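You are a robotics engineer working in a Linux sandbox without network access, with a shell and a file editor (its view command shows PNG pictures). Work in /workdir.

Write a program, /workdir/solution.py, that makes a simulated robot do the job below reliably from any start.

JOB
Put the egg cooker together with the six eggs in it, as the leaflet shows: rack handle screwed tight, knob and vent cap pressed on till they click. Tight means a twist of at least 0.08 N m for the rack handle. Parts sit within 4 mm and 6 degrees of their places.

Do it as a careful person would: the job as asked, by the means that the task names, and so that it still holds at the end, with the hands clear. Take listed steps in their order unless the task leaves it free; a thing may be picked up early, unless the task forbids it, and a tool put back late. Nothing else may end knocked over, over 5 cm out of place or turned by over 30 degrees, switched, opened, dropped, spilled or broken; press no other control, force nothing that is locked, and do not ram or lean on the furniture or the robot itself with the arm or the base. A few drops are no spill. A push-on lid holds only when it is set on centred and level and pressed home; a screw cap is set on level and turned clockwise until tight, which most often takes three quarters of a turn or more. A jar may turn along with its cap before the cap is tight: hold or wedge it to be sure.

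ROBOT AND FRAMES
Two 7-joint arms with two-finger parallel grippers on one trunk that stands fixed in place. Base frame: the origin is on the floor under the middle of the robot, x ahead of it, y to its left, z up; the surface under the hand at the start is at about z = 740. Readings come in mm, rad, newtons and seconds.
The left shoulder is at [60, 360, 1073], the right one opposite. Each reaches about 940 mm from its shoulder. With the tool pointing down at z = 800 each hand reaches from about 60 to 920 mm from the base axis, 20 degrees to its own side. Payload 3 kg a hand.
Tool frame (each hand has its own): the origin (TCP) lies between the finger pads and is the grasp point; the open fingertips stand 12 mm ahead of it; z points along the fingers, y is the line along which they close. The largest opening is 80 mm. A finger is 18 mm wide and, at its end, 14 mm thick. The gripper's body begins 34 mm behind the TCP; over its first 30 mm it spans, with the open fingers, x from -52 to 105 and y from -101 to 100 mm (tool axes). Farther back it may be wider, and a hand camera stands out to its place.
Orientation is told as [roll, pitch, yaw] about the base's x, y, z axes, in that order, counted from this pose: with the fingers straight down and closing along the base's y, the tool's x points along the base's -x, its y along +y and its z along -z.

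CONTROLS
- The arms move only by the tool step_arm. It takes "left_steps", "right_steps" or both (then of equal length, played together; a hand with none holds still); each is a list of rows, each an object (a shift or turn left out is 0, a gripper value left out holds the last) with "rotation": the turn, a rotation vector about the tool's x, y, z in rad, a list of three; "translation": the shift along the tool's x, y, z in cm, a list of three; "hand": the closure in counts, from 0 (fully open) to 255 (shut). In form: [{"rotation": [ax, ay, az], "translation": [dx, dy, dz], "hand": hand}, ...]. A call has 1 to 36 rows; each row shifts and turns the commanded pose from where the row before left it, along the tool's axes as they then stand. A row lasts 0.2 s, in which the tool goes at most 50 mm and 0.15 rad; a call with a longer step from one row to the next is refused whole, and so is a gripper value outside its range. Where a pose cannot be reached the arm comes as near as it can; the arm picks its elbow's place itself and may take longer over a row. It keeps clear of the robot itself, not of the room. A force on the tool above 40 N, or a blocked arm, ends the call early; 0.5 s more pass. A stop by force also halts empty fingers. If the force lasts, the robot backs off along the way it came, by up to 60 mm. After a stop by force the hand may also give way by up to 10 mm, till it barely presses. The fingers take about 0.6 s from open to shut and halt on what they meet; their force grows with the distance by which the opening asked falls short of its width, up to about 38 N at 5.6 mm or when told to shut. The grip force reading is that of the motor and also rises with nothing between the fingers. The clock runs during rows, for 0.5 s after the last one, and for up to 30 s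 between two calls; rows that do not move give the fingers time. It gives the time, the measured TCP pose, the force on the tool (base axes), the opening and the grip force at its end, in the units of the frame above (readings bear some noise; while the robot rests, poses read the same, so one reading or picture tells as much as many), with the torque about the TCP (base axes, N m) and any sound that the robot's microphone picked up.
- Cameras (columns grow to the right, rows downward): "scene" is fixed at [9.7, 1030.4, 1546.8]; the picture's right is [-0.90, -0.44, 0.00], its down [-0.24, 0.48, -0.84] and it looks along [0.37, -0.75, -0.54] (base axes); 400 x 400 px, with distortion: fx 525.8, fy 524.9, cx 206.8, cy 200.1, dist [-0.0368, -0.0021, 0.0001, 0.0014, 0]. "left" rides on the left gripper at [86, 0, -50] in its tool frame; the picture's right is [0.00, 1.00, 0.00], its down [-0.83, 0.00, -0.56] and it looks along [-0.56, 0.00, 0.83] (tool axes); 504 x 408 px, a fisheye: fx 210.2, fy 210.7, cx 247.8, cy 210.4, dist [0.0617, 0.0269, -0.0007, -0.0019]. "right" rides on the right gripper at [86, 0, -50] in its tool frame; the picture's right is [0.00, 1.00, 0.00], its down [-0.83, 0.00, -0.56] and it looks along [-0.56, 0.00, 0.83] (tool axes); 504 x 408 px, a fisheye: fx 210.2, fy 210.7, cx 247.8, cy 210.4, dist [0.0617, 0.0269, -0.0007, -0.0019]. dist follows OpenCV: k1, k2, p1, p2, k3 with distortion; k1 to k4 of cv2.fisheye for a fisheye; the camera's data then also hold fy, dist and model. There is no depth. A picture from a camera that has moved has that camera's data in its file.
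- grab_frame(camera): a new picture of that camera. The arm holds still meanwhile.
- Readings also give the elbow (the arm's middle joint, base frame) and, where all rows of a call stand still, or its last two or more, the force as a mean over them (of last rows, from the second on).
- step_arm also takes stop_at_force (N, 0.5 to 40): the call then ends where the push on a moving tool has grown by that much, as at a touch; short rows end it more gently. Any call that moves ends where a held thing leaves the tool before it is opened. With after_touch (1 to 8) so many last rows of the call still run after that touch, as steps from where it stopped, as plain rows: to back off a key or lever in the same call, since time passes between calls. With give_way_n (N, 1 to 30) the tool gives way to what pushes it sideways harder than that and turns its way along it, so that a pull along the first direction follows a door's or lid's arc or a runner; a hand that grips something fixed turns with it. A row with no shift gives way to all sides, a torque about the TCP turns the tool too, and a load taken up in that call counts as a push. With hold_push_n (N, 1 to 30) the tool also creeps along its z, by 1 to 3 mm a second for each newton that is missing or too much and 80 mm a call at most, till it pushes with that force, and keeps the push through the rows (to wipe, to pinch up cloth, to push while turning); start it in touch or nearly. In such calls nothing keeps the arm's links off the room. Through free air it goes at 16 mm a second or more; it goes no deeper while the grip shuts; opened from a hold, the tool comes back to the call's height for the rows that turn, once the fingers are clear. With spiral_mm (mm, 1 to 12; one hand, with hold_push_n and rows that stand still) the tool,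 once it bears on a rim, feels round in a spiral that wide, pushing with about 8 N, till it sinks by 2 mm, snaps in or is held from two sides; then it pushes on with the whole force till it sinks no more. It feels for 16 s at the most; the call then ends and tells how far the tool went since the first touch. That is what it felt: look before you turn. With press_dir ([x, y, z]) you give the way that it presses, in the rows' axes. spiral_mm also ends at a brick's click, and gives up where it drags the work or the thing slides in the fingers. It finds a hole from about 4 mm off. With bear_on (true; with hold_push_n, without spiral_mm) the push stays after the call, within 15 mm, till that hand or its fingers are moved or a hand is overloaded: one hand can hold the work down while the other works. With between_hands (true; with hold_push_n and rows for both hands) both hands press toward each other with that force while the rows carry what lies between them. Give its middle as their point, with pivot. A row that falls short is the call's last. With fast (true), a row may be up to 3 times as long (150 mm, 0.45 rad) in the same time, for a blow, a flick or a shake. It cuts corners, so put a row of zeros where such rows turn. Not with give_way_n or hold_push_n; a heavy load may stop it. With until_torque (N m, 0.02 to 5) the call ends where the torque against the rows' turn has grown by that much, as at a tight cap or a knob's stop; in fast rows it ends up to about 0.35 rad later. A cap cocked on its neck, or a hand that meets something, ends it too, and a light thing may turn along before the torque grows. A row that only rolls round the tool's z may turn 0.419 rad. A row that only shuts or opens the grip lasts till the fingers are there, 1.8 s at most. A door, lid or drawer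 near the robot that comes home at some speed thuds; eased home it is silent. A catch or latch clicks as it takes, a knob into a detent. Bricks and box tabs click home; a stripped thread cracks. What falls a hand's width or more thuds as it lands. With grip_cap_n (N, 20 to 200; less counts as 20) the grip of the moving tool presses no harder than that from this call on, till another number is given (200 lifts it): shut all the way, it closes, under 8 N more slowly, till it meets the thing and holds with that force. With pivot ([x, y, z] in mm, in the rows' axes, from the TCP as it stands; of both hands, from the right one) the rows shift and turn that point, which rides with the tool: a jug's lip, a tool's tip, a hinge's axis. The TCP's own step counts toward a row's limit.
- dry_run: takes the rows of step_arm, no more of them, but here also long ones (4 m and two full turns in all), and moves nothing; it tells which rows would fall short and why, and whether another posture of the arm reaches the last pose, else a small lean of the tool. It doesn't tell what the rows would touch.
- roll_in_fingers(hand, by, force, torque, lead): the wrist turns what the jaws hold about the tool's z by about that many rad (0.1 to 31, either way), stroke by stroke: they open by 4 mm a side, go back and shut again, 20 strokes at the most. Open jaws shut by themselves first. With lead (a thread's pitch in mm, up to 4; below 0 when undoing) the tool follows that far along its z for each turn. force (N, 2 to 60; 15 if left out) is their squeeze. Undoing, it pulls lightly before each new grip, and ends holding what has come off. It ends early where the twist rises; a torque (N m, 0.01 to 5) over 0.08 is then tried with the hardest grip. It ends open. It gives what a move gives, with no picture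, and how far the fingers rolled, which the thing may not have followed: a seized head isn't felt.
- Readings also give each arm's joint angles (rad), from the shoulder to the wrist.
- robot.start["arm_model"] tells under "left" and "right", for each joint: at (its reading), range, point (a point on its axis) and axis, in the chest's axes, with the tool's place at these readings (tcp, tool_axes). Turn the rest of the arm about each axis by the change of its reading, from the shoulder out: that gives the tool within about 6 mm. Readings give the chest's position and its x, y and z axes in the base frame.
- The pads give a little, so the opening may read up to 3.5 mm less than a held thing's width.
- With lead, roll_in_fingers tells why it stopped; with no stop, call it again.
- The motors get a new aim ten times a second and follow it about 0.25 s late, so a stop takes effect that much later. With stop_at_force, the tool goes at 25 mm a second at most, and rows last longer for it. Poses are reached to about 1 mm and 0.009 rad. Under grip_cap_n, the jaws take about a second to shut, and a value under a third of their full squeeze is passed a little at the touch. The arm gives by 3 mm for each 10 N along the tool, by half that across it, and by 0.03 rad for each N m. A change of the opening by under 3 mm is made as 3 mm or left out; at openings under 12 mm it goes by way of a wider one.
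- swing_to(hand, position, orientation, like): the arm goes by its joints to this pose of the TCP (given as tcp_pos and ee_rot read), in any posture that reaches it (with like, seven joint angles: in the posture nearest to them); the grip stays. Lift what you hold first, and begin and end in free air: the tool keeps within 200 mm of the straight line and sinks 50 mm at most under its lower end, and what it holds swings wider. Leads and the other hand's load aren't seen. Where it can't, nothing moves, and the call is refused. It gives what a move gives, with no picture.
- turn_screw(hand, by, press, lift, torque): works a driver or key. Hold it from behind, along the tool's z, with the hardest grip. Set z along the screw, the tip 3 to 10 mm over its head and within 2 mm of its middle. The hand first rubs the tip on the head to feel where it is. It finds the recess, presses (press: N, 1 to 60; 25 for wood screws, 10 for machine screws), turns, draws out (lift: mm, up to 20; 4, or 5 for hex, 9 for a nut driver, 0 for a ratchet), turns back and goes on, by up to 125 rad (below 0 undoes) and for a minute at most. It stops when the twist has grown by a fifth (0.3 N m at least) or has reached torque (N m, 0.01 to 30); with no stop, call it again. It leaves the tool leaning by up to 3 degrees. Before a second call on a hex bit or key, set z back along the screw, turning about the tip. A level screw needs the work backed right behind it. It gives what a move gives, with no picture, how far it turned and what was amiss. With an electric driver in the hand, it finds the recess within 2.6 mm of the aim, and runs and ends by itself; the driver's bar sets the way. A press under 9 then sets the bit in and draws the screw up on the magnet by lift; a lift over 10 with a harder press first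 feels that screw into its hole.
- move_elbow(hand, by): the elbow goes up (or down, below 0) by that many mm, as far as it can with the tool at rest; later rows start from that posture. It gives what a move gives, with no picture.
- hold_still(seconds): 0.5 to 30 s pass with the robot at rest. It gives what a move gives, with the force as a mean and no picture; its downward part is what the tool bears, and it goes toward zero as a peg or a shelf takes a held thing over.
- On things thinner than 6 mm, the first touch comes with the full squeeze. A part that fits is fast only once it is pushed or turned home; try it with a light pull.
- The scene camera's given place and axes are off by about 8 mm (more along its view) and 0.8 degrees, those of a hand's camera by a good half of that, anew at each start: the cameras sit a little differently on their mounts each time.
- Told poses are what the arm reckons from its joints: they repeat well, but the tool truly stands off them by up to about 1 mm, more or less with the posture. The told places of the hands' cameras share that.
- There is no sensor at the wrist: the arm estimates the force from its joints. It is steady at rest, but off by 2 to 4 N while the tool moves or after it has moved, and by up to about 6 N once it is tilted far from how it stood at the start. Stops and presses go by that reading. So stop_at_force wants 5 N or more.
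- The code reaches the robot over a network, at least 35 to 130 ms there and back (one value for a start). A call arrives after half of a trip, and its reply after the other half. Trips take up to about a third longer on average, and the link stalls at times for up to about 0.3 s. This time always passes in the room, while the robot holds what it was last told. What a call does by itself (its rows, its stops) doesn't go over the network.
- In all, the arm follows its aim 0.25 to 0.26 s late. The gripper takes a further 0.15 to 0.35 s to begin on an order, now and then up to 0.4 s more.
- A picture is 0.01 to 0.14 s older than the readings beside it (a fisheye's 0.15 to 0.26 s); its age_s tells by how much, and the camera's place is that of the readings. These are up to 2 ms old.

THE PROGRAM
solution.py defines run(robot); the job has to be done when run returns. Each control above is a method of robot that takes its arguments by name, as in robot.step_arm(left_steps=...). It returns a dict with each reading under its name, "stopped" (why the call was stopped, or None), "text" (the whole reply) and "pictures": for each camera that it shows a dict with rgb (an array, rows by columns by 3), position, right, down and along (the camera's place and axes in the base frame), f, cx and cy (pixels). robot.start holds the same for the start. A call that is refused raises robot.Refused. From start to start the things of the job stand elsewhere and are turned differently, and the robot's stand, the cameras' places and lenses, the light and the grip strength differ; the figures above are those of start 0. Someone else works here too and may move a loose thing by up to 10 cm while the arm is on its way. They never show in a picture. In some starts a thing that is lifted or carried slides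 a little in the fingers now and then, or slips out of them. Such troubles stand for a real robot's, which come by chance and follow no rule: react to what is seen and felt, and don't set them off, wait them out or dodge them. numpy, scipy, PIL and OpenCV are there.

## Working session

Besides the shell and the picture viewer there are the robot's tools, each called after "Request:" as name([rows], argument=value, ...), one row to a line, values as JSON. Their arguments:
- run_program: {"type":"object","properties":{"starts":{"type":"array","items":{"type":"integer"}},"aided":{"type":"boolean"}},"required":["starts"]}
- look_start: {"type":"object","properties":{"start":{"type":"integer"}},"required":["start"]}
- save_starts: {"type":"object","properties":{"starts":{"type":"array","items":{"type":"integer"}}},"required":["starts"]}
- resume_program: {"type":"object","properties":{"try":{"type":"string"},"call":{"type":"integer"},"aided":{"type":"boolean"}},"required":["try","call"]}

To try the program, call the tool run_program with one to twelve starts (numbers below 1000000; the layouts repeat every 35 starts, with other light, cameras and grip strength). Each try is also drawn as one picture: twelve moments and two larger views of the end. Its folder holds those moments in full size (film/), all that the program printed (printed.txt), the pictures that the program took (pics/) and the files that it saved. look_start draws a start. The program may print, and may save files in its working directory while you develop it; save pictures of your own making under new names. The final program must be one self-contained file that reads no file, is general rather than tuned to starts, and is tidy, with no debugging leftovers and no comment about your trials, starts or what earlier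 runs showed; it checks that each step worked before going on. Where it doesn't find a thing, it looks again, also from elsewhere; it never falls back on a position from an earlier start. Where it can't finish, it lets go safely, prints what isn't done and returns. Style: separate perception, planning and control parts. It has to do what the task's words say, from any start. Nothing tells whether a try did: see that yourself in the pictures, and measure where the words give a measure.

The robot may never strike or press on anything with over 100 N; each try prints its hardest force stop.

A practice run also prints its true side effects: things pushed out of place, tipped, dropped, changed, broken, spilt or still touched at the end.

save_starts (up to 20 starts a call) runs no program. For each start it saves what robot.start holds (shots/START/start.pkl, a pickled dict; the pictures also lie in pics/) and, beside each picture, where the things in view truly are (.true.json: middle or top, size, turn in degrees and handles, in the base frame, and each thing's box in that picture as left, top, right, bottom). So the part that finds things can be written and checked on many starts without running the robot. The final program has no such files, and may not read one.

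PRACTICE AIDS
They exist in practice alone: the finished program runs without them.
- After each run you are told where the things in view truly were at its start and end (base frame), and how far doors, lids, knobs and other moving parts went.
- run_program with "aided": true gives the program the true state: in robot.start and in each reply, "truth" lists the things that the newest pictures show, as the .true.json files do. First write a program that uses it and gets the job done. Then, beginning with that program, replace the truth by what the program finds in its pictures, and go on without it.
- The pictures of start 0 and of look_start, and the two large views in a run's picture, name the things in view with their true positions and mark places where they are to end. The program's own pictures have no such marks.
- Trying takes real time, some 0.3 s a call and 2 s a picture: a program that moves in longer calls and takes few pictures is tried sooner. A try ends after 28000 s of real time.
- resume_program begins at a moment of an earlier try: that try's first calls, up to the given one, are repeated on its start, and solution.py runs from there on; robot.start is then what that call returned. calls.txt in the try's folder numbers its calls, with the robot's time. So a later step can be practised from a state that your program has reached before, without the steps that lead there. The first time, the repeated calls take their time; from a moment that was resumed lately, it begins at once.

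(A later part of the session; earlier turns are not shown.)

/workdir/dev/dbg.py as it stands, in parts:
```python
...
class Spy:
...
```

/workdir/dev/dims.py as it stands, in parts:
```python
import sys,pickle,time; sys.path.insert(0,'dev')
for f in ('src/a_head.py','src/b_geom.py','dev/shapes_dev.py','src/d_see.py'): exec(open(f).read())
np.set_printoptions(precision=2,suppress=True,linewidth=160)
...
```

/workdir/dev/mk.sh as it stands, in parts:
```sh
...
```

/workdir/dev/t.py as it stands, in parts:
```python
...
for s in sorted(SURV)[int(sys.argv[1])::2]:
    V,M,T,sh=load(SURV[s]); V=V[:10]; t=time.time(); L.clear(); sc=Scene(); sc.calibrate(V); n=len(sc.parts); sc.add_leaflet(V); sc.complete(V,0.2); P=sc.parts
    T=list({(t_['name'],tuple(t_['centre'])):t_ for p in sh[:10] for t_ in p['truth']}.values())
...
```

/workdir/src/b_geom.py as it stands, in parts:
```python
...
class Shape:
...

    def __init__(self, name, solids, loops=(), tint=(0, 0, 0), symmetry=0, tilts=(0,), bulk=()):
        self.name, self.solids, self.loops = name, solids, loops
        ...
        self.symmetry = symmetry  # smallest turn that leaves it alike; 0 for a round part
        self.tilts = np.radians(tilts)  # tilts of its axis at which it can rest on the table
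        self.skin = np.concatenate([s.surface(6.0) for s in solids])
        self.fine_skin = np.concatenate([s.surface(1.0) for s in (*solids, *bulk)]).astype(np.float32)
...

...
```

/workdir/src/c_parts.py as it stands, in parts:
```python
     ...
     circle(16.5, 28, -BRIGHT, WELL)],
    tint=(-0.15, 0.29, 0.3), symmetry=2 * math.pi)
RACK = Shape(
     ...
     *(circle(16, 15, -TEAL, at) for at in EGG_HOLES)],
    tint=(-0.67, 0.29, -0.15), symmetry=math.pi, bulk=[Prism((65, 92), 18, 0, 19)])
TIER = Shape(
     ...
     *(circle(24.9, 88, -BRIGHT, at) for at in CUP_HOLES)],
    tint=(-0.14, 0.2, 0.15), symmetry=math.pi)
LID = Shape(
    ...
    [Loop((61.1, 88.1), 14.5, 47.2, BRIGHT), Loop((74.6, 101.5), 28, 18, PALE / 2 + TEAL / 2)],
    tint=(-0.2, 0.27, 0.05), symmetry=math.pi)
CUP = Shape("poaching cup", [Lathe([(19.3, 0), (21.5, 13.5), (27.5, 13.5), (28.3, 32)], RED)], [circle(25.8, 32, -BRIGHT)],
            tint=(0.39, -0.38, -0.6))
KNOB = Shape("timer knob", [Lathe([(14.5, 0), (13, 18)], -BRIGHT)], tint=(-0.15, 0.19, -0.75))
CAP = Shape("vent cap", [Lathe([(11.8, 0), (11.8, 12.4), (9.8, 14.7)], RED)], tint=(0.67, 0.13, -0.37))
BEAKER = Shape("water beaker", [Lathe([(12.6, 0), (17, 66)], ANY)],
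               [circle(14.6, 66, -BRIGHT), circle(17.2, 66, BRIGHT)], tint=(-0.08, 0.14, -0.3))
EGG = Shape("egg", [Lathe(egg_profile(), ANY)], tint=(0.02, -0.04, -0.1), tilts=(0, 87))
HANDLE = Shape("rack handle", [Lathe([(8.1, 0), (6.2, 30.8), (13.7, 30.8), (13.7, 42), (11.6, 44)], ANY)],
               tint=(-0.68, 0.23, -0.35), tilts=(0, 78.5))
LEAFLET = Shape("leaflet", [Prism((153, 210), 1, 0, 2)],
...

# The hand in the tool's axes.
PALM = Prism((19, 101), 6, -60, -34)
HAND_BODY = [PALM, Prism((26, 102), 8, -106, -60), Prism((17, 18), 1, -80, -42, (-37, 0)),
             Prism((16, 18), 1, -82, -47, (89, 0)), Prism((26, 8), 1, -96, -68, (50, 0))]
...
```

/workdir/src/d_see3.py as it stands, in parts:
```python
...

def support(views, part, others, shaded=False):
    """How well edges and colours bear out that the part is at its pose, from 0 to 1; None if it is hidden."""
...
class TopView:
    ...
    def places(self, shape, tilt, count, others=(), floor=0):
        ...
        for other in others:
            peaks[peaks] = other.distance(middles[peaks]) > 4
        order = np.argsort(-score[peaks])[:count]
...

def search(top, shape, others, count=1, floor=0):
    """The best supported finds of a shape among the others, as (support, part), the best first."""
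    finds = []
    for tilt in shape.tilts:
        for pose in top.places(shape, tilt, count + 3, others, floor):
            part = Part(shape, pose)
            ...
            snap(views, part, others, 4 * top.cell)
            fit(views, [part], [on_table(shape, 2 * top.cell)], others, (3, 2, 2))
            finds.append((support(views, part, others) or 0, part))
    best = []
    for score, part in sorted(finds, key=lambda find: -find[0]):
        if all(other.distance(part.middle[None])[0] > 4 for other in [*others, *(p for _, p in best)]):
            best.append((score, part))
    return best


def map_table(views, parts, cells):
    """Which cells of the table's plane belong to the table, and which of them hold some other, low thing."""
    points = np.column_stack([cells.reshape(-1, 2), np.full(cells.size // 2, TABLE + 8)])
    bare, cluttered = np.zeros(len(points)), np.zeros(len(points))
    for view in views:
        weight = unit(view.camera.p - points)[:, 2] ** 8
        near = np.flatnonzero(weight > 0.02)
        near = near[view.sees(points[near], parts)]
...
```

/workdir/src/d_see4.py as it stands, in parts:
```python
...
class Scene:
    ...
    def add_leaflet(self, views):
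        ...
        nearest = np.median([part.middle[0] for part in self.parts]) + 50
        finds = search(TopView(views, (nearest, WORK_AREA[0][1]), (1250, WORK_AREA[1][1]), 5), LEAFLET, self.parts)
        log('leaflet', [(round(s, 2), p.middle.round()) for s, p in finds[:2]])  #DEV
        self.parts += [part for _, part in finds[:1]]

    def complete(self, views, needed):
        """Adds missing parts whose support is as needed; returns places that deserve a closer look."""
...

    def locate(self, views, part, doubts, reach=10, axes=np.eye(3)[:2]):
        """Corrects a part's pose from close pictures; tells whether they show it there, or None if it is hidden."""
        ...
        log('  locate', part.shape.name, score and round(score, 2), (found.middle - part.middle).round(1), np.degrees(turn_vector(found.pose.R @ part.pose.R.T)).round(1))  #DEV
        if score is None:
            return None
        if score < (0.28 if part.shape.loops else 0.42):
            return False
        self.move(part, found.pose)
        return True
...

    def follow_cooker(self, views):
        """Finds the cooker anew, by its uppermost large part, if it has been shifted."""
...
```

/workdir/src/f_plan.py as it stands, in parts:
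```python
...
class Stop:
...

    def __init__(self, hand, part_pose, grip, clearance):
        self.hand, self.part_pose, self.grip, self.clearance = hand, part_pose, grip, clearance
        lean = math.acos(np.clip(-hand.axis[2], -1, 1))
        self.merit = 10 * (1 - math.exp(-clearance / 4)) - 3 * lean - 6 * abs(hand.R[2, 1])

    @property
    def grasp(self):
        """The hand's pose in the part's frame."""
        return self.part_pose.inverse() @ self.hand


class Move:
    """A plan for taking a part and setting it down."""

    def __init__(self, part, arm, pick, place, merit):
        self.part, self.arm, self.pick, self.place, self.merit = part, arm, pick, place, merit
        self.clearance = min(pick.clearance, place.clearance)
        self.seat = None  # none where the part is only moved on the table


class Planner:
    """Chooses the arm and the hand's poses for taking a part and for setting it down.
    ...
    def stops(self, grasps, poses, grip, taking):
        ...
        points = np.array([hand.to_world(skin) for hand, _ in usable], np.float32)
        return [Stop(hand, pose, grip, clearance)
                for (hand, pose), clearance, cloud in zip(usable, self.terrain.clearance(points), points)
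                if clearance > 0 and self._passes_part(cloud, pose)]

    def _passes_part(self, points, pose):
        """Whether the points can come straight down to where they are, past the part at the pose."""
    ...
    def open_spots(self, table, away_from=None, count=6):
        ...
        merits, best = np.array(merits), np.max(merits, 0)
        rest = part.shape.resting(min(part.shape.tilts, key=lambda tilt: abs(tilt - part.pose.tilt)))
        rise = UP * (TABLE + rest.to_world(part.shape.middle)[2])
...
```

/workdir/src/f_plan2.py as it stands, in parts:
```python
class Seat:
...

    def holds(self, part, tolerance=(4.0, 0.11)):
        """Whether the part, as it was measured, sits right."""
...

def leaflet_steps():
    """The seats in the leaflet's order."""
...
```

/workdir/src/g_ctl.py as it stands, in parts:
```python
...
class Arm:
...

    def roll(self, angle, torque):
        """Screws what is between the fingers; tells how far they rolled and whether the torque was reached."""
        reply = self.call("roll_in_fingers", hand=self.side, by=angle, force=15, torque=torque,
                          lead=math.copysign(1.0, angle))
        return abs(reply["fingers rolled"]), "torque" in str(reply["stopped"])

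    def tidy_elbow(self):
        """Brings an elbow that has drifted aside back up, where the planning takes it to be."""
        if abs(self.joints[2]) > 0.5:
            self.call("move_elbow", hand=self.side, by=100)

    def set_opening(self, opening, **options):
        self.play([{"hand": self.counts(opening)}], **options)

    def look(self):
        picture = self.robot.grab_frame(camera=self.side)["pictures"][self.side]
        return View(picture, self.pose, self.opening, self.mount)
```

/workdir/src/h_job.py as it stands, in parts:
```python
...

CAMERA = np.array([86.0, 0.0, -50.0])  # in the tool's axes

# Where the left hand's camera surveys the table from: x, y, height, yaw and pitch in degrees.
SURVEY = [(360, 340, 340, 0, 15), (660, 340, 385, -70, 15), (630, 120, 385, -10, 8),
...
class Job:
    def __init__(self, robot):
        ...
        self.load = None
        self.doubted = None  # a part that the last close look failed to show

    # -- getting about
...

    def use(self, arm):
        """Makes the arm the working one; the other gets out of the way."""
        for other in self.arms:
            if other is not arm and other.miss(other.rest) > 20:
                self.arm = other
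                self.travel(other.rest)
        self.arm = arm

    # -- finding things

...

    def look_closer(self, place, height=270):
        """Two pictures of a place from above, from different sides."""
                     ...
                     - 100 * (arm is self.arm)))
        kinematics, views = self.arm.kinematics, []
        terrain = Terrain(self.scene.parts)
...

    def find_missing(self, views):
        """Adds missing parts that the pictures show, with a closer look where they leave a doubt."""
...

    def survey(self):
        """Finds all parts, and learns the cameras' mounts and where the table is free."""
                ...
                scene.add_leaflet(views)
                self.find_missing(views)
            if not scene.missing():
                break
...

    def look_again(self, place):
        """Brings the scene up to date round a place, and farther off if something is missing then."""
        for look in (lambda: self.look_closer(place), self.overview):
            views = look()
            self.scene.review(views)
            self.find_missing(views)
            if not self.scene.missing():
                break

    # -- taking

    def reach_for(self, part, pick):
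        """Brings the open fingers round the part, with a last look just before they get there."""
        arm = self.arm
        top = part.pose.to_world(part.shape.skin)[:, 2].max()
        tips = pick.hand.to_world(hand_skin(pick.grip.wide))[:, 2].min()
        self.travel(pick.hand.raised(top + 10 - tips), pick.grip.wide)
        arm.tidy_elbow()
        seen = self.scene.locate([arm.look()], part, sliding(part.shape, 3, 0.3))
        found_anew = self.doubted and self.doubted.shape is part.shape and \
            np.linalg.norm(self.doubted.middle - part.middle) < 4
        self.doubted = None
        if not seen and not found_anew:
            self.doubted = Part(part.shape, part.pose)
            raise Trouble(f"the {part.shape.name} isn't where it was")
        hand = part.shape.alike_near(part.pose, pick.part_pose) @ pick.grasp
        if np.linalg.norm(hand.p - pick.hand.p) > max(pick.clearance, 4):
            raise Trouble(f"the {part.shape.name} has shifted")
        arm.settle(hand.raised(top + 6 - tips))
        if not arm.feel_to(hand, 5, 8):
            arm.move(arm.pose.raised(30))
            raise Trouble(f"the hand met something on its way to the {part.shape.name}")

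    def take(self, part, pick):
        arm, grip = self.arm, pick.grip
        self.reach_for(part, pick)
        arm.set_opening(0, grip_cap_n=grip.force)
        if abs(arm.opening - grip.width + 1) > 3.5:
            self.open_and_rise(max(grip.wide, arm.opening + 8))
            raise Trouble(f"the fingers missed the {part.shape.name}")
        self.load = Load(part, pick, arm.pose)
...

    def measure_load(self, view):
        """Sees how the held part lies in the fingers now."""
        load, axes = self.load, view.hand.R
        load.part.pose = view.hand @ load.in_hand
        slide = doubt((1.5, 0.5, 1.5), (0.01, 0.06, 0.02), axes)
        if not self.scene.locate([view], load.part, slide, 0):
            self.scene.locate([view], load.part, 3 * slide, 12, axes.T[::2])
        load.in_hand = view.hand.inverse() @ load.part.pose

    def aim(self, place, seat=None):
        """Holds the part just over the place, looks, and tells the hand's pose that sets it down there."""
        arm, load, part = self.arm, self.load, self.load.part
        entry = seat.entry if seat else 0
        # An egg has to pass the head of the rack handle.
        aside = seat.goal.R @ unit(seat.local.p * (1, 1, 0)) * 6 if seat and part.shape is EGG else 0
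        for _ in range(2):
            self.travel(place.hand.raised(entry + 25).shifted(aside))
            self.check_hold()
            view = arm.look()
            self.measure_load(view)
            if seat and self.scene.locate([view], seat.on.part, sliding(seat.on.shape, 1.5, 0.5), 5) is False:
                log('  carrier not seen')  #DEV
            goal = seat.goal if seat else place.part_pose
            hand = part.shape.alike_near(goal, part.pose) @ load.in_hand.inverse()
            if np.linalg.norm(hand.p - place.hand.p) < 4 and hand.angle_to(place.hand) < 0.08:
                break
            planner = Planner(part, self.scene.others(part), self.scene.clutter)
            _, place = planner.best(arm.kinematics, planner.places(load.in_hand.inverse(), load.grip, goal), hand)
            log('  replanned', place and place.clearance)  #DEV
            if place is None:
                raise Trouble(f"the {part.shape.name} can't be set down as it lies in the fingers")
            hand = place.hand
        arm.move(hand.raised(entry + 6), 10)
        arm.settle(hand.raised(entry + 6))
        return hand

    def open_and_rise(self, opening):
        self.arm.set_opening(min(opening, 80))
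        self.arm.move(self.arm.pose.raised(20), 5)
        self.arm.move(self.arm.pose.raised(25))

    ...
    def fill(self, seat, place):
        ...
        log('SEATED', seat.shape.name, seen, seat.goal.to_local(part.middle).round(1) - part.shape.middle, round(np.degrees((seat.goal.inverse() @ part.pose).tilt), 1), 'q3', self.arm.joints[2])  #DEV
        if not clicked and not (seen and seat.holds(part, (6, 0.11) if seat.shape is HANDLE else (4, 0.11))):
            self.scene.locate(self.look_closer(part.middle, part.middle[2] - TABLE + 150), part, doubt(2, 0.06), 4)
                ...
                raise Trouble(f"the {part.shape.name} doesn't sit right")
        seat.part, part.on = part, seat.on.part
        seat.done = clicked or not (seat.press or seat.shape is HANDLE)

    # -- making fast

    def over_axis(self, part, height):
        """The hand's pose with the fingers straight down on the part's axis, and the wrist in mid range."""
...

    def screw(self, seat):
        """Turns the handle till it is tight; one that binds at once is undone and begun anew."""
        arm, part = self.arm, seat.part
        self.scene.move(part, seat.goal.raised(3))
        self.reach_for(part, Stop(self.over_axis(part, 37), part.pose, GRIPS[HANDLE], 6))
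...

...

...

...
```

```bash
cd /workdir; cp -r src /tmp/src_013; python3 - <<'EOF'
import re
def sub(p,a,b,n=1):
    s=open(p).read(); assert a in s,(p,a); open(p,'w').write(s.replace(a,b,n))
# geometry
sub('src/c_parts.py',"# The hand in the tool's axes.\n","# The hand in the tool's axes.\nCAMERA = np.array([86.0, 0.0, -50.0])\n")
sub('src/h_job.py',"CAMERA = np.array([86.0, 0.0, -50.0])  # in the tool's axes\n\n","")
sub('src/b_geom.py',"symmetry=0, tilts=(0,), bulk=()):","symmetry=0, tilts=(0,), fallen=(), decks=(), bulk=()):")
sub('src/b_geom.py',"""        self.tilts = np.radians(tilts)  # tilts of its axis at which it can rest on the table
""","""        self.tilts = np.radians(tilts)  # tilts of its axis at which it usually rests on the table
        self.all_tilts = np.radians([*tilts, *fallen])  # and those that it may take after a fall
        self.decks = decks  # heights at which other parts may come to lie on it
""")
sub('src/c_parts.py',"tint=(-0.15, 0.29, 0.3), symmetry=2 * math.pi)","tint=(-0.15, 0.29, 0.3), symmetry=2 * math.pi, decks=(14, 28, 40))")
sub('src/c_parts.py',"symmetry=math.pi, bulk=","symmetry=math.pi, decks=(5, 12, 19), bulk=")
sub('src/c_parts.py',"tint=(-0.14, 0.2, 0.15), symmetry=math.pi)","tint=(-0.14, 0.2, 0.15), symmetry=math.pi, decks=(74, 88))")
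sub('src/c_parts.py',"tint=(-0.2, 0.27, 0.05), symmetry=math.pi)","tint=(-0.2, 0.27, 0.05), symmetry=math.pi, decks=(46,))")
sub('src/c_parts.py',"""RED)], [circle(25.8, 32, -BRIGHT)],
            tint=(0.39, -0.38, -0.6))""","""RED)],
            [circle(25.8, 32, -BRIGHT)], tint=(0.39, -0.38, -0.6), fallen=(87.5, 180))""")
sub('src/c_parts.py',"tint=(-0.15, 0.19, -0.75))","tint=(-0.15, 0.19, -0.75), fallen=(94.8, 180))")
sub('src/c_parts.py',"RED)], tint=(0.67, 0.13, -0.37))","RED)], tint=(0.67, 0.13, -0.37),\n            fallen=(90, 180))")
sub('src/c_parts.py',"tint=(-0.08, 0.14, -0.3))","tint=(-0.08, 0.14, -0.3), fallen=(86.2,))")
sub('src/c_parts.py',"tilts=(0, 78.5))","tilts=(0, 78.5), fallen=(180,))")
# perception
sub('src/d_see3.py','''def support(views''','''def exposure(views, part, others):
    """The largest share of the part's edges that one of the pictures can show."""
    edges = [part.pose.to_world(part.shape.edges(part.pose.to_local(view.camera.p))[0]) for view in views]
    return max((view.sees(points, [part, *others]).mean() for view, points in zip(views, edges) if len(points)),
               default=0)


def support(views''')
sub('src/d_see3.py',"other.distance(middles[peaks]) > 4","other.distance(middles[peaks]) > 1")
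sub('src/d_see3.py','''def search(top, shape, others, count=1, floor=0):
    """The best supported finds of a shape among the others, as (support, part), the best first."""
    finds = []
    for tilt in shape.tilts:
''','''def search(top, shape, others, count=1, floor=0, fallen=False):
    """Finds of a shape at a height over the table, clear of the others, as (support, part)."""
    finds = []
    for tilt in shape.all_tilts if fallen else shape.tilts:
''')
sub('src/d_see3.py','''            fit(views, [part], [on_table(shape, 2 * top.cell)], others, (3, 2, 2))
            finds.append((support(views, part, others) or 0, part))
    best = []
    for score, part in sorted(finds, key=lambda find: -find[0]):
        if all(other.distance(part.middle[None])[0] > 4 for other in [*others, *(p for _, p in best)]):
''','''            fit(views, [part], [on_table(shape, 2 * top.cell)], others, (3, 2, 2))
            score = support(views, part, others) or 0
            if fallen and score > 0.1:  # it may lean on something
                leaning = Part(shape, part.pose)
                fit(views, [leaning], [doubt(4, 8 / shape.reach)], others, (4, 3, 2))
                finds.append((0.8 * (support(views, leaning, others) or 0), leaning))
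            finds.append((score * (1 if tilt in shape.tilts else 0.9), part))
    return finds


def best_finds(finds, others):
    """The best supported of the finds that overlap neither each other nor the other parts, the best first."""
    best = []
    for score, part in sorted(finds, key=lambda find: -find[0]):
        if all(other.distance(part.middle[None])[0] > 1 for other in [*others, *(p for _, p in best)]):
''')
sub('src/d_see4.py',"""        finds = search(TopView(views, (nearest, WORK_AREA[0][1]), (1250, WORK_AREA[1][1]), 5), LEAFLET, self.parts)
""","""        top = TopView(views, (nearest, WORK_AREA[0][1]), (1250, WORK_AREA[1][1]), 5)
        finds = best_finds(search(top, LEAFLET, self.parts), self.parts)
""")
s=open('src/d_see4.py').read()
a=s.index("    def complete("); b=s.index("    def locate(")
s=s[:a]+'''    def complete(self, views, needed, fallen=False):
        """Adds missing parts whose support is as needed; returns places that deserve a closer look."""
        top, hints = TopView(views, *WORK_AREA, 2.5), []
        for shape in self.missing():
            wanted = COUNTS[shape] - len(self.of(shape))
            finds = search(top, shape, self.parts, wanted, fallen=fallen)
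            if fallen:
                finds += self._finds_on_parts(views, shape)
            for score, part in best_finds(finds, self.parts)[:wanted]:
                log('find', shape.name, round(score, 2), part.middle.round(1), round(part.pose.tilt, 2))  #DEV
                if score > needed:
                    self.parts.append(part)
                elif score > 0.1:
                    hints.append(part.middle)
        return hints

    def _finds_on_parts(self, views, shape):
        """Finds of a shape that lies on one of the large parts."""
        for carrier in self.parts:
            if carrier.shape.decks and any(view.sees(carrier.middle[None])[0] for view in views):
                top = TopView(views, carrier.pose.p[:2] - 170, carrier.pose.p[:2] + 170, 2.5)
                for deck in carrier.shape.decks:
                    for score, part in search(top, shape, self.parts, 0, carrier.pose.p[2] + deck - TABLE, True):
                        if carrier.distance(np.array([[*part.middle[:2], carrier.pose.p[2] + 8]]))[0] < 0:
                            yield score, part

'''+s[b:]
s=s.replace("""        if score is None:
            return None
        if score < (0.28 if part.shape.loops else 0.42):
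            return False
""","""        if score is None or score < (0.28 if part.shape.loops else 0.42):
            return False if exposure(views, part, others) > 0.3 else None
""")
a=s.index("    def follow_cooker(")
s=s[:a]+'''    def stack(self):
        """The cooker's large parts as far as it is built, from the base up."""
        return sorted((part for part in self.parts if part.shape.decks and (part.on or part.shape is BASE)),
                      key=lambda part: part.pose.p[2])

    def follow_cooker(self, views):
        """Measures the cooker anew, and searches for it by its uppermost large part if it has been shifted."""
        base, top = self.stack()[0], self.stack()[-1]
        if self.locate(views, top, sliding(top.shape, 3)) is False:
            area = TopView(views, top.pose.p[:2] - 260, top.pose.p[:2] + 260, 5)
            finds = search(area, top.shape, self.loose(), floor=top.pose.p[2] - TABLE)
            for score, find in best_finds(finds, self.loose())[:1]:
                if score > SURE:
                    self.move(base, top.shape.alike_near(find.pose, top.pose) @ top.pose.inverse() @ base.pose)
        if top.shape is RACK:
            self.locate(views, base, sliding(BASE, 3), 6)
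            self.locate(views, top, sliding(RACK, 3), 6)
'''
open('src/d_see4.py','w').write(s)
# planning
sub('src/f_plan.py',"def __init__(self, hand, part_pose, grip, clearance):","def __init__(self, hand, part_pose, grip, clearance, in_sight=True):")
sub('src/f_plan.py',"- 6 * abs(hand.R[2, 1])\n","- 6 * abs(hand.R[2, 1]) + 2 * in_sight\n")
sub('src/f_plan.py',"return [Stop(hand, pose, grip, clearance)\n","return [Stop(hand, pose, grip, clearance, self._in_sight(hand, pose))\n")
sub('src/f_plan.py','''    def _passes_part(''','''    def _in_sight(self, hand, pose):
        """Whether the camera of the hand, a little over its stop, has a free view of the part at the pose."""
        middle = pose.to_world(self.part.shape.middle)
        ray = unit(hand.raised(35).to_world(CAMERA) - middle)
        return self.terrain.lack(middle + np.arange(self.part.shape.radius, 90, 6)[:, None] * ray - 5 * UP, 0) <= 0

    def _passes_part(''')
sub('src/f_plan.py',"min(part.shape.tilts, key=","min(part.shape.all_tilts, key=")
s=open('src/f_plan2.py').read()
a=s.index("    def holds("); b=s.index("def leaflet_steps")
s=s[:a]+'''    @property
    def fastens(self):
        return self.press > 0 or self.shape is HANDLE

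    def holds(self, part):
        """Whether the part, as it was measured, sits right; one that is still to be made fast stands higher."""
        right = Part(self.shape, self.shape.alike_near(self.goal, part.pose))
        tolerance = 4 + self.fastens * self.entry / 2
        return np.linalg.norm(part.middle - right.middle) < tolerance and part.pose.angle_to(right.pose) < 0.11

    def vacate(self):
        self.part.on = self.part = None
        self.done = False


'''+s[b:]
open('src/f_plan2.py','w').write(s)
sub('src/f_plan2.py',"self.part.on = self.part = None\n        self.done = False","self.part.on, self.part, self.done = None, None, False")
# control
s=open('src/g_ctl.py').read()
a=s.index("    def roll("); b=s.index("    def set_opening")
s=s[:a]+'''    def roll(self, angle, torque):
        """Screws what is between the fingers; tells how far they rolled and whether the torque was reached."""
        rolled = 0
        for _ in range(math.ceil(abs(angle) / 18)):
            reply = self.call("roll_in_fingers", hand=self.side, by=np.clip(angle, -18, 18).item(), force=15,
                              torque=torque, lead=math.copysign(1.0, angle))
            rolled += abs(reply["fingers rolled"])
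            if "torque" in str(reply["stopped"]):
                return rolled, True
        return rolled, False

    @property
    def twisted(self):
        """Whether the elbow has drifted far from where the planning takes it to be."""
        return abs(self.joints[2]) > 1.0

    def untwist(self):
        """Swings the arm, at its place of rest, into the posture with the elbow up."""
        self.call("swing_to", hand=self.side, position=self.rest.p.tolist(), orientation=[0, 0, 0],
                  like=self.kinematics.solve(self.rest).tolist())

'''+s[b:]
open('src/g_ctl.py','w').write(s)
EOF
grep -n "roll " runs/013_start1/log.txt | head -2 | cut -c1-600; grep -h "heard" runs/013_*/log.txt | grep -o "('heard'.*" | sort | uniq -c
```

```text
132:#90 roll l 0 {'by': 28, 'force': 15, 'torque': 0.15, 'lead': 1.0} t255.3 [427.8, 90.8, 859.1] [-0.8, -0.5, 147.9] F [-1.6, -0.2, -0.7] w 41.6 g 0.1 the twist at the wrist rose to the torque asked for [('fingers rolled', 18.186), ('strokes', 8)]
133:>   roll 18.186 True [427.8  90.8 859.1] None
     10 ('heard', 'snap')]
```

```bash
cd /workdir; python3 - <<'EOF'
s=open('src/g_ctl.py').read()
a=s.index("    def roll("); b=s.index("    @property\n    def twisted")
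s=s[:a]+'''    def roll(self, angle, torque):
        """Screws what is between the fingers; tells how far they rolled and whether the torque was reached."""
        rolled = 0
        while rolled < abs(angle) - 1:
            reply = self.call("roll_in_fingers", hand=self.side, by=math.copysign(min(abs(angle) - rolled, 30), angle),
                              force=15, torque=torque, lead=math.copysign(1.0, angle))
            rolled += abs(reply["fingers rolled"])
            if reply["stopped"] or abs(reply["fingers rolled"]) < 1:
                break
        return rolled, "torque" in str(self.reply["stopped"])

'''+s[b:]
open('src/g_ctl.py','w').write(s)

s=open('src/h_job.py').read()
def sub(a,b):
    global s
    assert a in s,a
    s=s.replace(a,b,1)
def between(a,b,new):
    global s
    i=s.index(a); j=s.index(b,i); s=s[:i]+new+s[j:]
sub("""        self.doubted = None  # a part that the last close look failed to show
""","""        self.doubts = []

    def misgive(self, part, message):
        \"\"\"A picture that belies what is known of a part is a trouble, unless a new look has just borne it out.\"\"\"
        place = self.load.origin.p if self.load else part.middle
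        if not any(said == message and np.linalg.norm(place - where) < 6 for said, where in self.doubts):
            self.doubts.append((message, place))
            raise Trouble(message)
""")
between("    def use(self, arm):","    # -- finding things",'''    def use(self, arm):
        """Makes the arm the working one; the other gets out of the way."""
        for self.arm in sorted(self.arms, key=lambda other: other is arm):
            if self.arm.twisted or self.arm is not arm and self.arm.miss(self.arm.rest) > 20:
                self.travel(self.arm.rest)
                if self.arm.twisted:
                    self.arm.untwist()

''')
between("    def look_closer(","        kinematics, views =",'''    def look_closer(self, place, height=270, arm=None):
        """Two pictures of a place from above, from different sides."""
        def effort(arm):
            return abs(np.linalg.norm((place - arm.kinematics.shoulder)[:2]) - 450) - 100 * (arm is self.arm)

        self.use(arm or min(self.arms, key=effort))
''')
between("    def find_missing(","    def survey(",'''    def find_missing(self, views, fallen):
        """Adds missing parts that the pictures show, with a closer look where they leave a doubt."""
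        hints = self.scene.complete(views, SURE, fallen)
        for hint in hints:
            views += self.look_closer(hint)
        if hints:
            self.scene.complete(views, LIKELY, fallen)

''')
sub("""                self.find_missing(views)
            if not scene.missing():""","""                self.find_missing(views, fallen=shift > 0)
            if not scene.missing():""")
between("    def look_again(","    # -- taking",'''    def look_again(self, place):
        """Brings the scene up to date round a place, and farther off if something is missing then."""
        self.arm.move(self.arm.pose.raised(max(0, TABLE + 160 - self.arm.pose.p[2])))
        for look in (lambda: self.look_closer(place), self.overview):
            views = look()
            self.scene.review(views)
            self.find_missing(views, fallen=True)
            if not self.scene.missing():
                break

    def look_over_cooker(self, height, arm=None):
        top = self.scene.stack()[-1]
        views = self.look_closer(top.middle, top.middle[2] - TABLE + height, arm)
        self.scene.follow_cooker(views)
        return views

    def sits_right(self, views, seat):
        """Measures a part in its seat; tells whether it sits right, or None if it is hidden."""
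        self.scene.move(seat.part, seat.shape.alike_near(seat.goal, seat.part.pose))
        seen = self.scene.locate(views, seat.part, doubt(2, 0.05), 6)
        return seen and seat.holds(seat.part)

    def inspect(self, seats, arm=None):
        """Looks at the parts in these seats; any that two looks don't find sitting right has to be set in anew."""
        for height in (210, 170):
            views = self.look_over_cooker(height, arm)
            seats = [seat for seat in seats if self.sits_right(views, seat) is False]
            if not seats:
                return
        for seat in seats:
            self.scene.parts.remove(seat.part)
            seat.vacate()
        raise Trouble(f"the {seats[0].shape.name} doesn't sit right")

    def inspect_loose(self, arm=None):
        """Inspects all that only lies in its seat, and that nothing covers yet."""
        top = self.scene.stack()[-1]
        self.inspect([seat for seat in self.seats if seat.part and not seat.fastens and not seat.shape.decks
                      and seat.part.on in (top, self.seats[0].part)], arm)

''')
between("        arm.tidy_elbow()\n        seen =","        hand = part.shape.alike_near(part.pose, pick.part_pose)",'''        if not self.scene.locate([arm.look()], part, sliding(part.shape, 3, 0.3)):
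            try:
                self.misgive(part, f"the {part.shape.name} isn't where it was")
            except Trouble:
                if part in self.scene.loose():
                    self.scene.parts.remove(part)
                raise
''')
between("    def measure_load(","    def open_and_rise(",'''    def measure_load(self, view):
        """Sees how the held part lies in the fingers now; tells whether the picture shows it there."""
        load, axes = self.load, view.hand.R
        load.part.pose = view.hand @ load.in_hand
        # An egg's outline hardly tells how it is tilted toward the camera.
        slide = doubt((1.5, 0.5, 1.5), (0.03, 0.005, 0.02) if load.part.shape is EGG else (0.01, 0.06, 0.02), axes)
        seen = (self.scene.locate([view], load.part, slide, 0)
                or self.scene.locate([view], load.part, 3 * slide, 12, axes.T[::2]))
        load.in_hand = view.hand.inverse() @ load.part.pose
        return seen is not False

    def aim(self, place, seat=None):
        """Holds the part just over the place, looks, and tells the hand's pose that sets it down there."""
        arm, load, part = self.arm, self.load, self.load.part
        entry = seat.entry if seat else 0
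        # An egg has to pass the head of the rack handle.
        aside = seat.goal.R @ unit(seat.local.p * (1, 1, 0)) * 6 if seat and part.shape is EGG else 0
        for _ in range(2):
            self.travel(place.hand.raised(entry + 25).shifted(aside))
            self.check_hold()
            view = arm.look()
            if not self.measure_load(view) and seat:
                self.misgive(part, f"the {part.shape.name} doesn't lie in the fingers as it should")
            if seat and self.scene.locate([view], seat.on.part, sliding(seat.on.shape, 1.5, 0.5), 5) is False:
                self.misgive(part, f"the {seat.on.shape.name} isn't where it was")
            goal = seat.goal if seat else place.part_pose
            planned = part.shape.alike_near(goal, place.part_pose) @ place.grasp
            hand = part.shape.alike_near(goal, part.pose) @ load.in_hand.inverse()
            if np.linalg.norm(hand.p - planned.p) < max(4, place.clearance - 2) and hand.angle_to(planned) < 0.1:
                break
            planner = Planner(part, self.scene.others(part), self.scene.clutter)
            _, place = planner.best(arm.kinematics, planner.places(load.in_hand.inverse(), load.grip, goal), hand)
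            log('  replanned', place and place.clearance)  #DEV
            if place is None:
                raise Trouble(f"the {part.shape.name} can't be set down as it lies in the fingers")
            hand = place.hand
        arm.move(hand.raised(entry + 6), 10)
        arm.settle(hand.raised(entry + 6))
        return hand

''')
between("        if not clicked and not (seen and seat.holds","    # -- making fast",'''        seat.part, part.on = part, seat.on.part
        if not clicked and not (seen and seat.holds(part)):
            self.inspect([seat], self.arm)
        seat.done = clicked or not seat.fastens

''')
between("    def screw(","    # -- the order of work",'''    def screw(self, seat):
        """Turns the handle till it is tight; one that binds at once is eased and turned on anew."""
        arm, part = self.arm, seat.part
        self.scene.move(part, seat.goal.raised(3))
        self.reach_for(part, Stop(self.over_axis(part, 37), part.pose, GRIPS[HANDLE], 6))
        rolled, tight = arm.roll(50, TIGHT)
        log('  roll', rolled, tight, arm.pose.p, arm.reply.get('heard'))  #DEV
        if tight and rolled < 8:
            arm.roll(-rolled - 2, 2 * TIGHT)
            rolled, tight = arm.roll(50, TIGHT)
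        self.open_and_rise(GRIPS[HANDLE].wide)
        if not tight:
            seat.vacate()
            raise Trouble("the rack handle doesn't get tight")
        views = [arm.look()]
        self.scene.follow_cooker(views)
        if not self.sits_right(views, seat):
            self.misgive(part, "the rack handle doesn't look screwed home")

''')
sub("""        self.use(move.arm)
        self.take(""","""        if move.seat and seat.shape.decks:
            self.inspect_loose(move.arm)
        self.use(move.arm)
        self.take(""")
between("        troubles, unsure = 0, None","    def withdraw(",'''        troubles, unsure = 0, None
        while True:
            try:
                if unsure is not None:
                    self.put_back()
                    self.look_again(unsure)
                    unsure = None
                while not all(seat.done for seat in self.seats):
                    self.step()
                self.inspect_loose()
                return
            except Trouble as trouble:
                log('TROUBLE', trouble)  #DEV
                troubles, unsure = troubles + 1, self.arm.pose.p
                if troubles > 12:
                    raise

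''')
open('src/h_job.py','w').write(s)
EOF
dev/mk.sh dev/dbg.py; python3 -m pyflakes solution.py 2>/dev/null | head; sed -i 's/sc.complete(V,0.2)/sc.complete(V,0.2,False)/' dev/t.py; export OMP_NUM_THREADS=1; (timeout 560 python3 dev/t3.py "[0,19]" > /tmp/a.txt 2>&1 &) ; timeout 560 python3 dev/t3.py "[6,13]" > /tmp/b.txt 2>&1; sleep 8; cat /tmp/a.txt /tmp/b.txt
```

```text
Traceback (most recent call last):
  File "/workdir/dev/t3.py", line 7, in <module>
    t1=time.time(); m=st.next_move({a:1.0*(a is last) for a in arms}); tm=max(tm,time.time()-t1)
                      ~~~~~~~~~~~~^^^^^^^^^^^^^^^^^^^^^^^^^^^^^^^^^^^
  File "/workdir/src/f_plan2.py", line 57, in next_move
    move = self._rescue(arms, seats[0].shape) or self._direct(arms, parts, seats, self.scene.clutter)
                                                 ~~~~~~~~~~~~^^^^^^^^^^^^^^^^^^^^^^^^^^^^^^^^^^^^^^^^
  File "/workdir/src/f_plan2.py", line 74, in _direct
    for move in filter(None, (planner.transfer(arms, seat.goal) for planner in planners)):
                ~~~~~~^^^^^^^^^^^^^^^^^^^^^^^^^^^^^^^^^^^^^^^^^^^^^^^^^^^^^^^^^^^^^^^^^^^
  File "/workdir/src/f_plan2.py", line 74, in <genexpr>
    for move in filter(None, (planner.transfer(arms, seat.goal) for planner in planners)):
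                              ~~~~~~~~~~~~~~~~^^^^^^^^^^^^^^^^^
  File "/workdir/src/f_plan.py", line 189, in transfer
    for firmness, picks in self.picks([GRIPS[self.part.shape]]):
                           ~~~~~~~~~~^^^^^^^^^^^^^^^^^^^^^^^^^^
  File "/workdir/src/f_plan.py", line 177, in picks
    stops = self.stops(grasps, itertools.repeat(self.part.pose), grip, taking=True)
  File "/workdir/src/f_plan.py", line 138, in stops
    return [Stop(hand, pose, grip, clearance, self._in_sight(hand, pose))
                                              ~~~~~~~~~~~~~~^^^^^^^^^^^^
  File "/workdir/src/f_plan.py", line 146, in _in_sight
    return self.terrain.lack(middle + np.arange(self.part.shape.radius, 90, 6)[:, None] * ray - 5 * UP, 0) <= 0
           ~~~~~~~~~~~~~~~~~^^^^^^^^^^^^^^^^^^^^^^^^^^^^^^^^^^^^^^^^^^^^^^^^^^^^^^^^^^^^^^^^^^^^^^^^^^^^^^
  File "/workdir/src/f_plan.py", line 44, in lack
    return (self.grown[margin][self.cell_of(points)] - points[..., 2]).max()
           ~~~~~~~~~~~~~~~~~~~~~~~~~~~~~~~~~~~~~~~~~~~~~~~~~~~~~~~~~~~~~~~^^
ValueError: zero-size array to reduction operation maximum which has no identity
Traceback (most recent call last):
  File "/workdir/dev/t3.py", line 7, in <module>
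    t1=time.time(); m=st.next_move({a:1.0*(a is last) for a in arms}); tm=max(tm,time.time()-t1)
                      ~~~~~~~~~~~~^^^^^^^^^^^^^^^^^^^^^^^^^^^^^^^^^^^
  File "/workdir/src/f_plan2.py", line 57, in next_move
    move = self._rescue(arms, seats[0].shape) or self._direct(arms, parts, seats, self.scene.clutter)
                                                 ~~~~~~~~~~~~^^^^^^^^^^^^^^^^^^^^^^^^^^^^^^^^^^^^^^^^
  File "/workdir/src/f_plan2.py", line 74, in _direct
    for move in filter(None, (planner.transfer(arms, seat.goal) for planner in planners)):
                ~~~~~~^^^^^^^^^^^^^^^^^^^^^^^^^^^^^^^^^^^^^^^^^^^^^^^^^^^^^^^^^^^^^^^^^^^
  File "/workdir/src/f_plan2.py", line 74, in <genexpr>
    for move in filter(None, (planner.transfer(arms, seat.goal) for planner in planners)):
                              ~~~~~~~~~~~~~~~~^^^^^^^^^^^^^^^^^
  File "/workdir/src/f_plan.py", line 189, in transfer
    for firmness, picks in self.picks([GRIPS[self.part.shape]]):
                           ~~~~~~~~~~^^^^^^^^^^^^^^^^^^^^^^^^^^
  File "/workdir/src/f_plan.py", line 177, in picks
    stops = self.stops(grasps, itertools.repeat(self.part.pose), grip, taking=True)
  File "/workdir/src/f_plan.py", line 138, in stops
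    return [Stop(hand, pose, grip, clearance, self._in_sight(hand, pose))
                                              ~~~~~~~~~~~~~~^^^^^^^^^^^^
  File "/workdir/src/f_plan.py", line 146, in _in_sight
    return self.terrain.lack(middle + np.arange(self.part.shape.radius, 90, 6)[:, None] * ray - 5 * UP, 0) <= 0
           ~~~~~~~~~~~~~~~~~^^^^^^^^^^^^^^^^^^^^^^^^^^^^^^^^^^^^^^^^^^^^^^^^^^^^^^^^^^^^^^^^^^^^^^^^^^^^^^
  File "/workdir/src/f_plan.py", line 44, in lack
    return (self.grown[margin][self.cell_of(points)] - points[..., 2]).max()
           ~~~~~~~~~~~~~~~~~~~~~~~~~~~~~~~~~~~~~~~~~~~~~~~~~~~~~~~~~~~~~~~^^
ValueError: zero-size array to reduction operation maximum which has no identity
```

```bash
cd /workdir; python3 - <<'EOF'
def sub(p,a,b,n=1):
    s=open(p).read(); assert a in s,(p,a); open(p,'w').write(s.replace(a,b,n))
sub('src/f_plan.py',"""        return self.terrain.lack(middle + np.arange(self.part.shape.radius, 90, 6)[:, None] * ray - 5 * UP, 0) <= 0""","""        line = middle + (self.part.shape.radius + np.arange(0, 60, 6))[:, None] * ray
        return self.terrain.lack(line, 0) < -5""")
p='src/h_job.py'
sub(p,'''    def misgive(self, part, message):
        """A picture that belies what is known of a part is a trouble, unless a new look has just borne it out."""
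        place = self.load.origin.p if self.load else part.middle
        if not any(said == message and np.linalg.norm(place - where) < 6 for said, where in self.doubts):
            self.doubts.append((message, place))
            raise Trouble(message)
''','''    def misgive(self, place, message, lost=None):
        """A picture that belies what is known is a trouble, unless a look after the same doubt has borne that out."""
        if not any(said == message and np.linalg.norm(place - where) < 6 for said, where in self.doubts):
            self.doubts.append((message, place))
            if lost:
                self.forget(lost)
            raise Trouble(message)

    def forget(self, part):
        """Takes it that the part has to be found anew."""
        self.scene.parts.remove(part)
        for seat in self.seats:
            if seat.part is part:
                seat.part, seat.done = None, False
''')
sub(p,'''            try:
                self.misgive(part, f"the {part.shape.name} isn't where it was")
            except Trouble:
                if part in self.scene.loose():
                    self.scene.parts.remove(part)
                raise
''','''            self.misgive(part.middle, f"the {part.shape.name} isn't where it was", lost=part)
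''')
sub(p,'self.misgive(part, f"the {part.shape.name} doesn\'t lie','self.misgive(load.origin.p, f"the {part.shape.name} doesn\'t lie')
sub(p,'self.misgive(part, f"the {seat.on.shape.name}','self.misgive(seat.goal.p, f"the {seat.on.shape.name}')
sub(p,'self.misgive(part, "the rack handle','self.misgive(seat.goal.p, "the rack handle')
sub(p,"""            self.scene.parts.remove(seat.part)
            seat.vacate()
""","""            self.forget(seat.part)
""")
sub(p,"            seat.vacate()\n","            self.forget(part)\n")
sub(p,"""            self.scene.parts.remove(part)
            raise Trouble(f"the {part.shape.name} slipped""","""            self.forget(part)
            raise Trouble(f"the {part.shape.name} slipped""")
sub(p,'''        for self.arm in sorted(self.arms, key=lambda other: other is arm):
            if self.arm.twisted or self.arm is not arm and self.arm.miss(self.arm.rest) > 20:
                self.travel(self.arm.rest)
                if self.arm.twisted:
                    self.arm.untwist()
''','''        for other in sorted(self.arms, key=lambda other: other is arm):
            self.arm = other
            if other.twisted or other is not arm and other.miss(other.rest) > 20:
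                self.travel(other.rest)
                if other.twisted:
                    other.untwist()
''')
sub('src/f_plan2.py','''
    def vacate(self):
        self.part.on, self.part, self.done = None, None, False
''','')
EOF
dev/mk.sh dev/dbg.py; export OMP_NUM_THREADS=1; (timeout 560 python3 dev/t3.py "[0,19]" > /tmp/a.txt 2>&1 &) ; timeout 560 python3 dev/t3.py "[6,13]" > /tmp/b.txt 2>&1; sleep 8; tail -3 /tmp/a.txt /tmp/b.txt
cat > dev/t13.py <<'EOF'
exec(open('/workdir/dev/lib.py').read())
# offline check of the search after a fall: forget one part, find it again in two views
log=lambda *a:print('   ',*a) if a[0]=='find' else None
for s,shape in ((0,KNOB),(0,CAP),(1,CUP),(2,BEAKER),(3,EGG),(4,HANDLE)):
    V,M,T,sh,P=calibrated(s); sc=Scene(); sc.parts=P; p=sc.of(shape)[0]; P.remove(p); t=time.time()
    vs=sorted(V,key=lambda v:-unit(v.camera.p-p.middle)[2])[:2]
    print(s,shape.name,p.middle,round(p.pose.tilt,2)); sc.complete(vs,SURE,True); print('   %.1fs'%(time.time()-t))
EOF
python3 dev/t13.py
```

```text
0 timer knob [725.63 -14.99 749.  ] 0.0
    find timer knob 0.92 [725.7 -15.1 749. ] 0.0
   6.1s
0 vent cap [439.39 100.78 747.35] 0.0
    find vent cap 0.95 [439.4 100.9 747.4] 0.0
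   3.9s
1 poaching cup [647.13 -80.12 756.  ] 0.0
    find poaching cup 0.55 [647.2 -80.  756. ] 0.0
   16.3s
2 water beaker [511.25 -96.03 773.  ] 0.0
    find water beaker 0.45 [511.3 -95.7 773. ] 0.0
   24.6s
3 egg [ 450.3  -353.66  771.4 ] 0.0
    find egg 0.84 [ 450.3 -353.7  771.1] 0.0
   7.2s
4 rack handle [ 441.69 -206.76  752.32] 1.37
    find rack handle 0.88 [ 441.8 -207.   752.3] 1.37
   9.5stail: option used in invalid context -- 3
```

```bash
cd /workdir; cat /tmp/a.txt /tmp/b.txt | cut -c1-200
```

```text
0 29s max 8s handleE r c9.0/18.0 l2/2 [ 380. -186.]->[355. 135. 752.];
19 28s max 9s 
6 37s max 9s ng cup r c18.0/9.0 l30/30 [859.  -2.]->[ 775. -450.  756.]; ng cup r c18.0/18.0 l20/20 [ 867. -136.]->[610. 255. 756.];
13 28s max 8s handleE l c9.0/18.0 l2/2 [ 525. -254.]->[460.  90. 752.];
```

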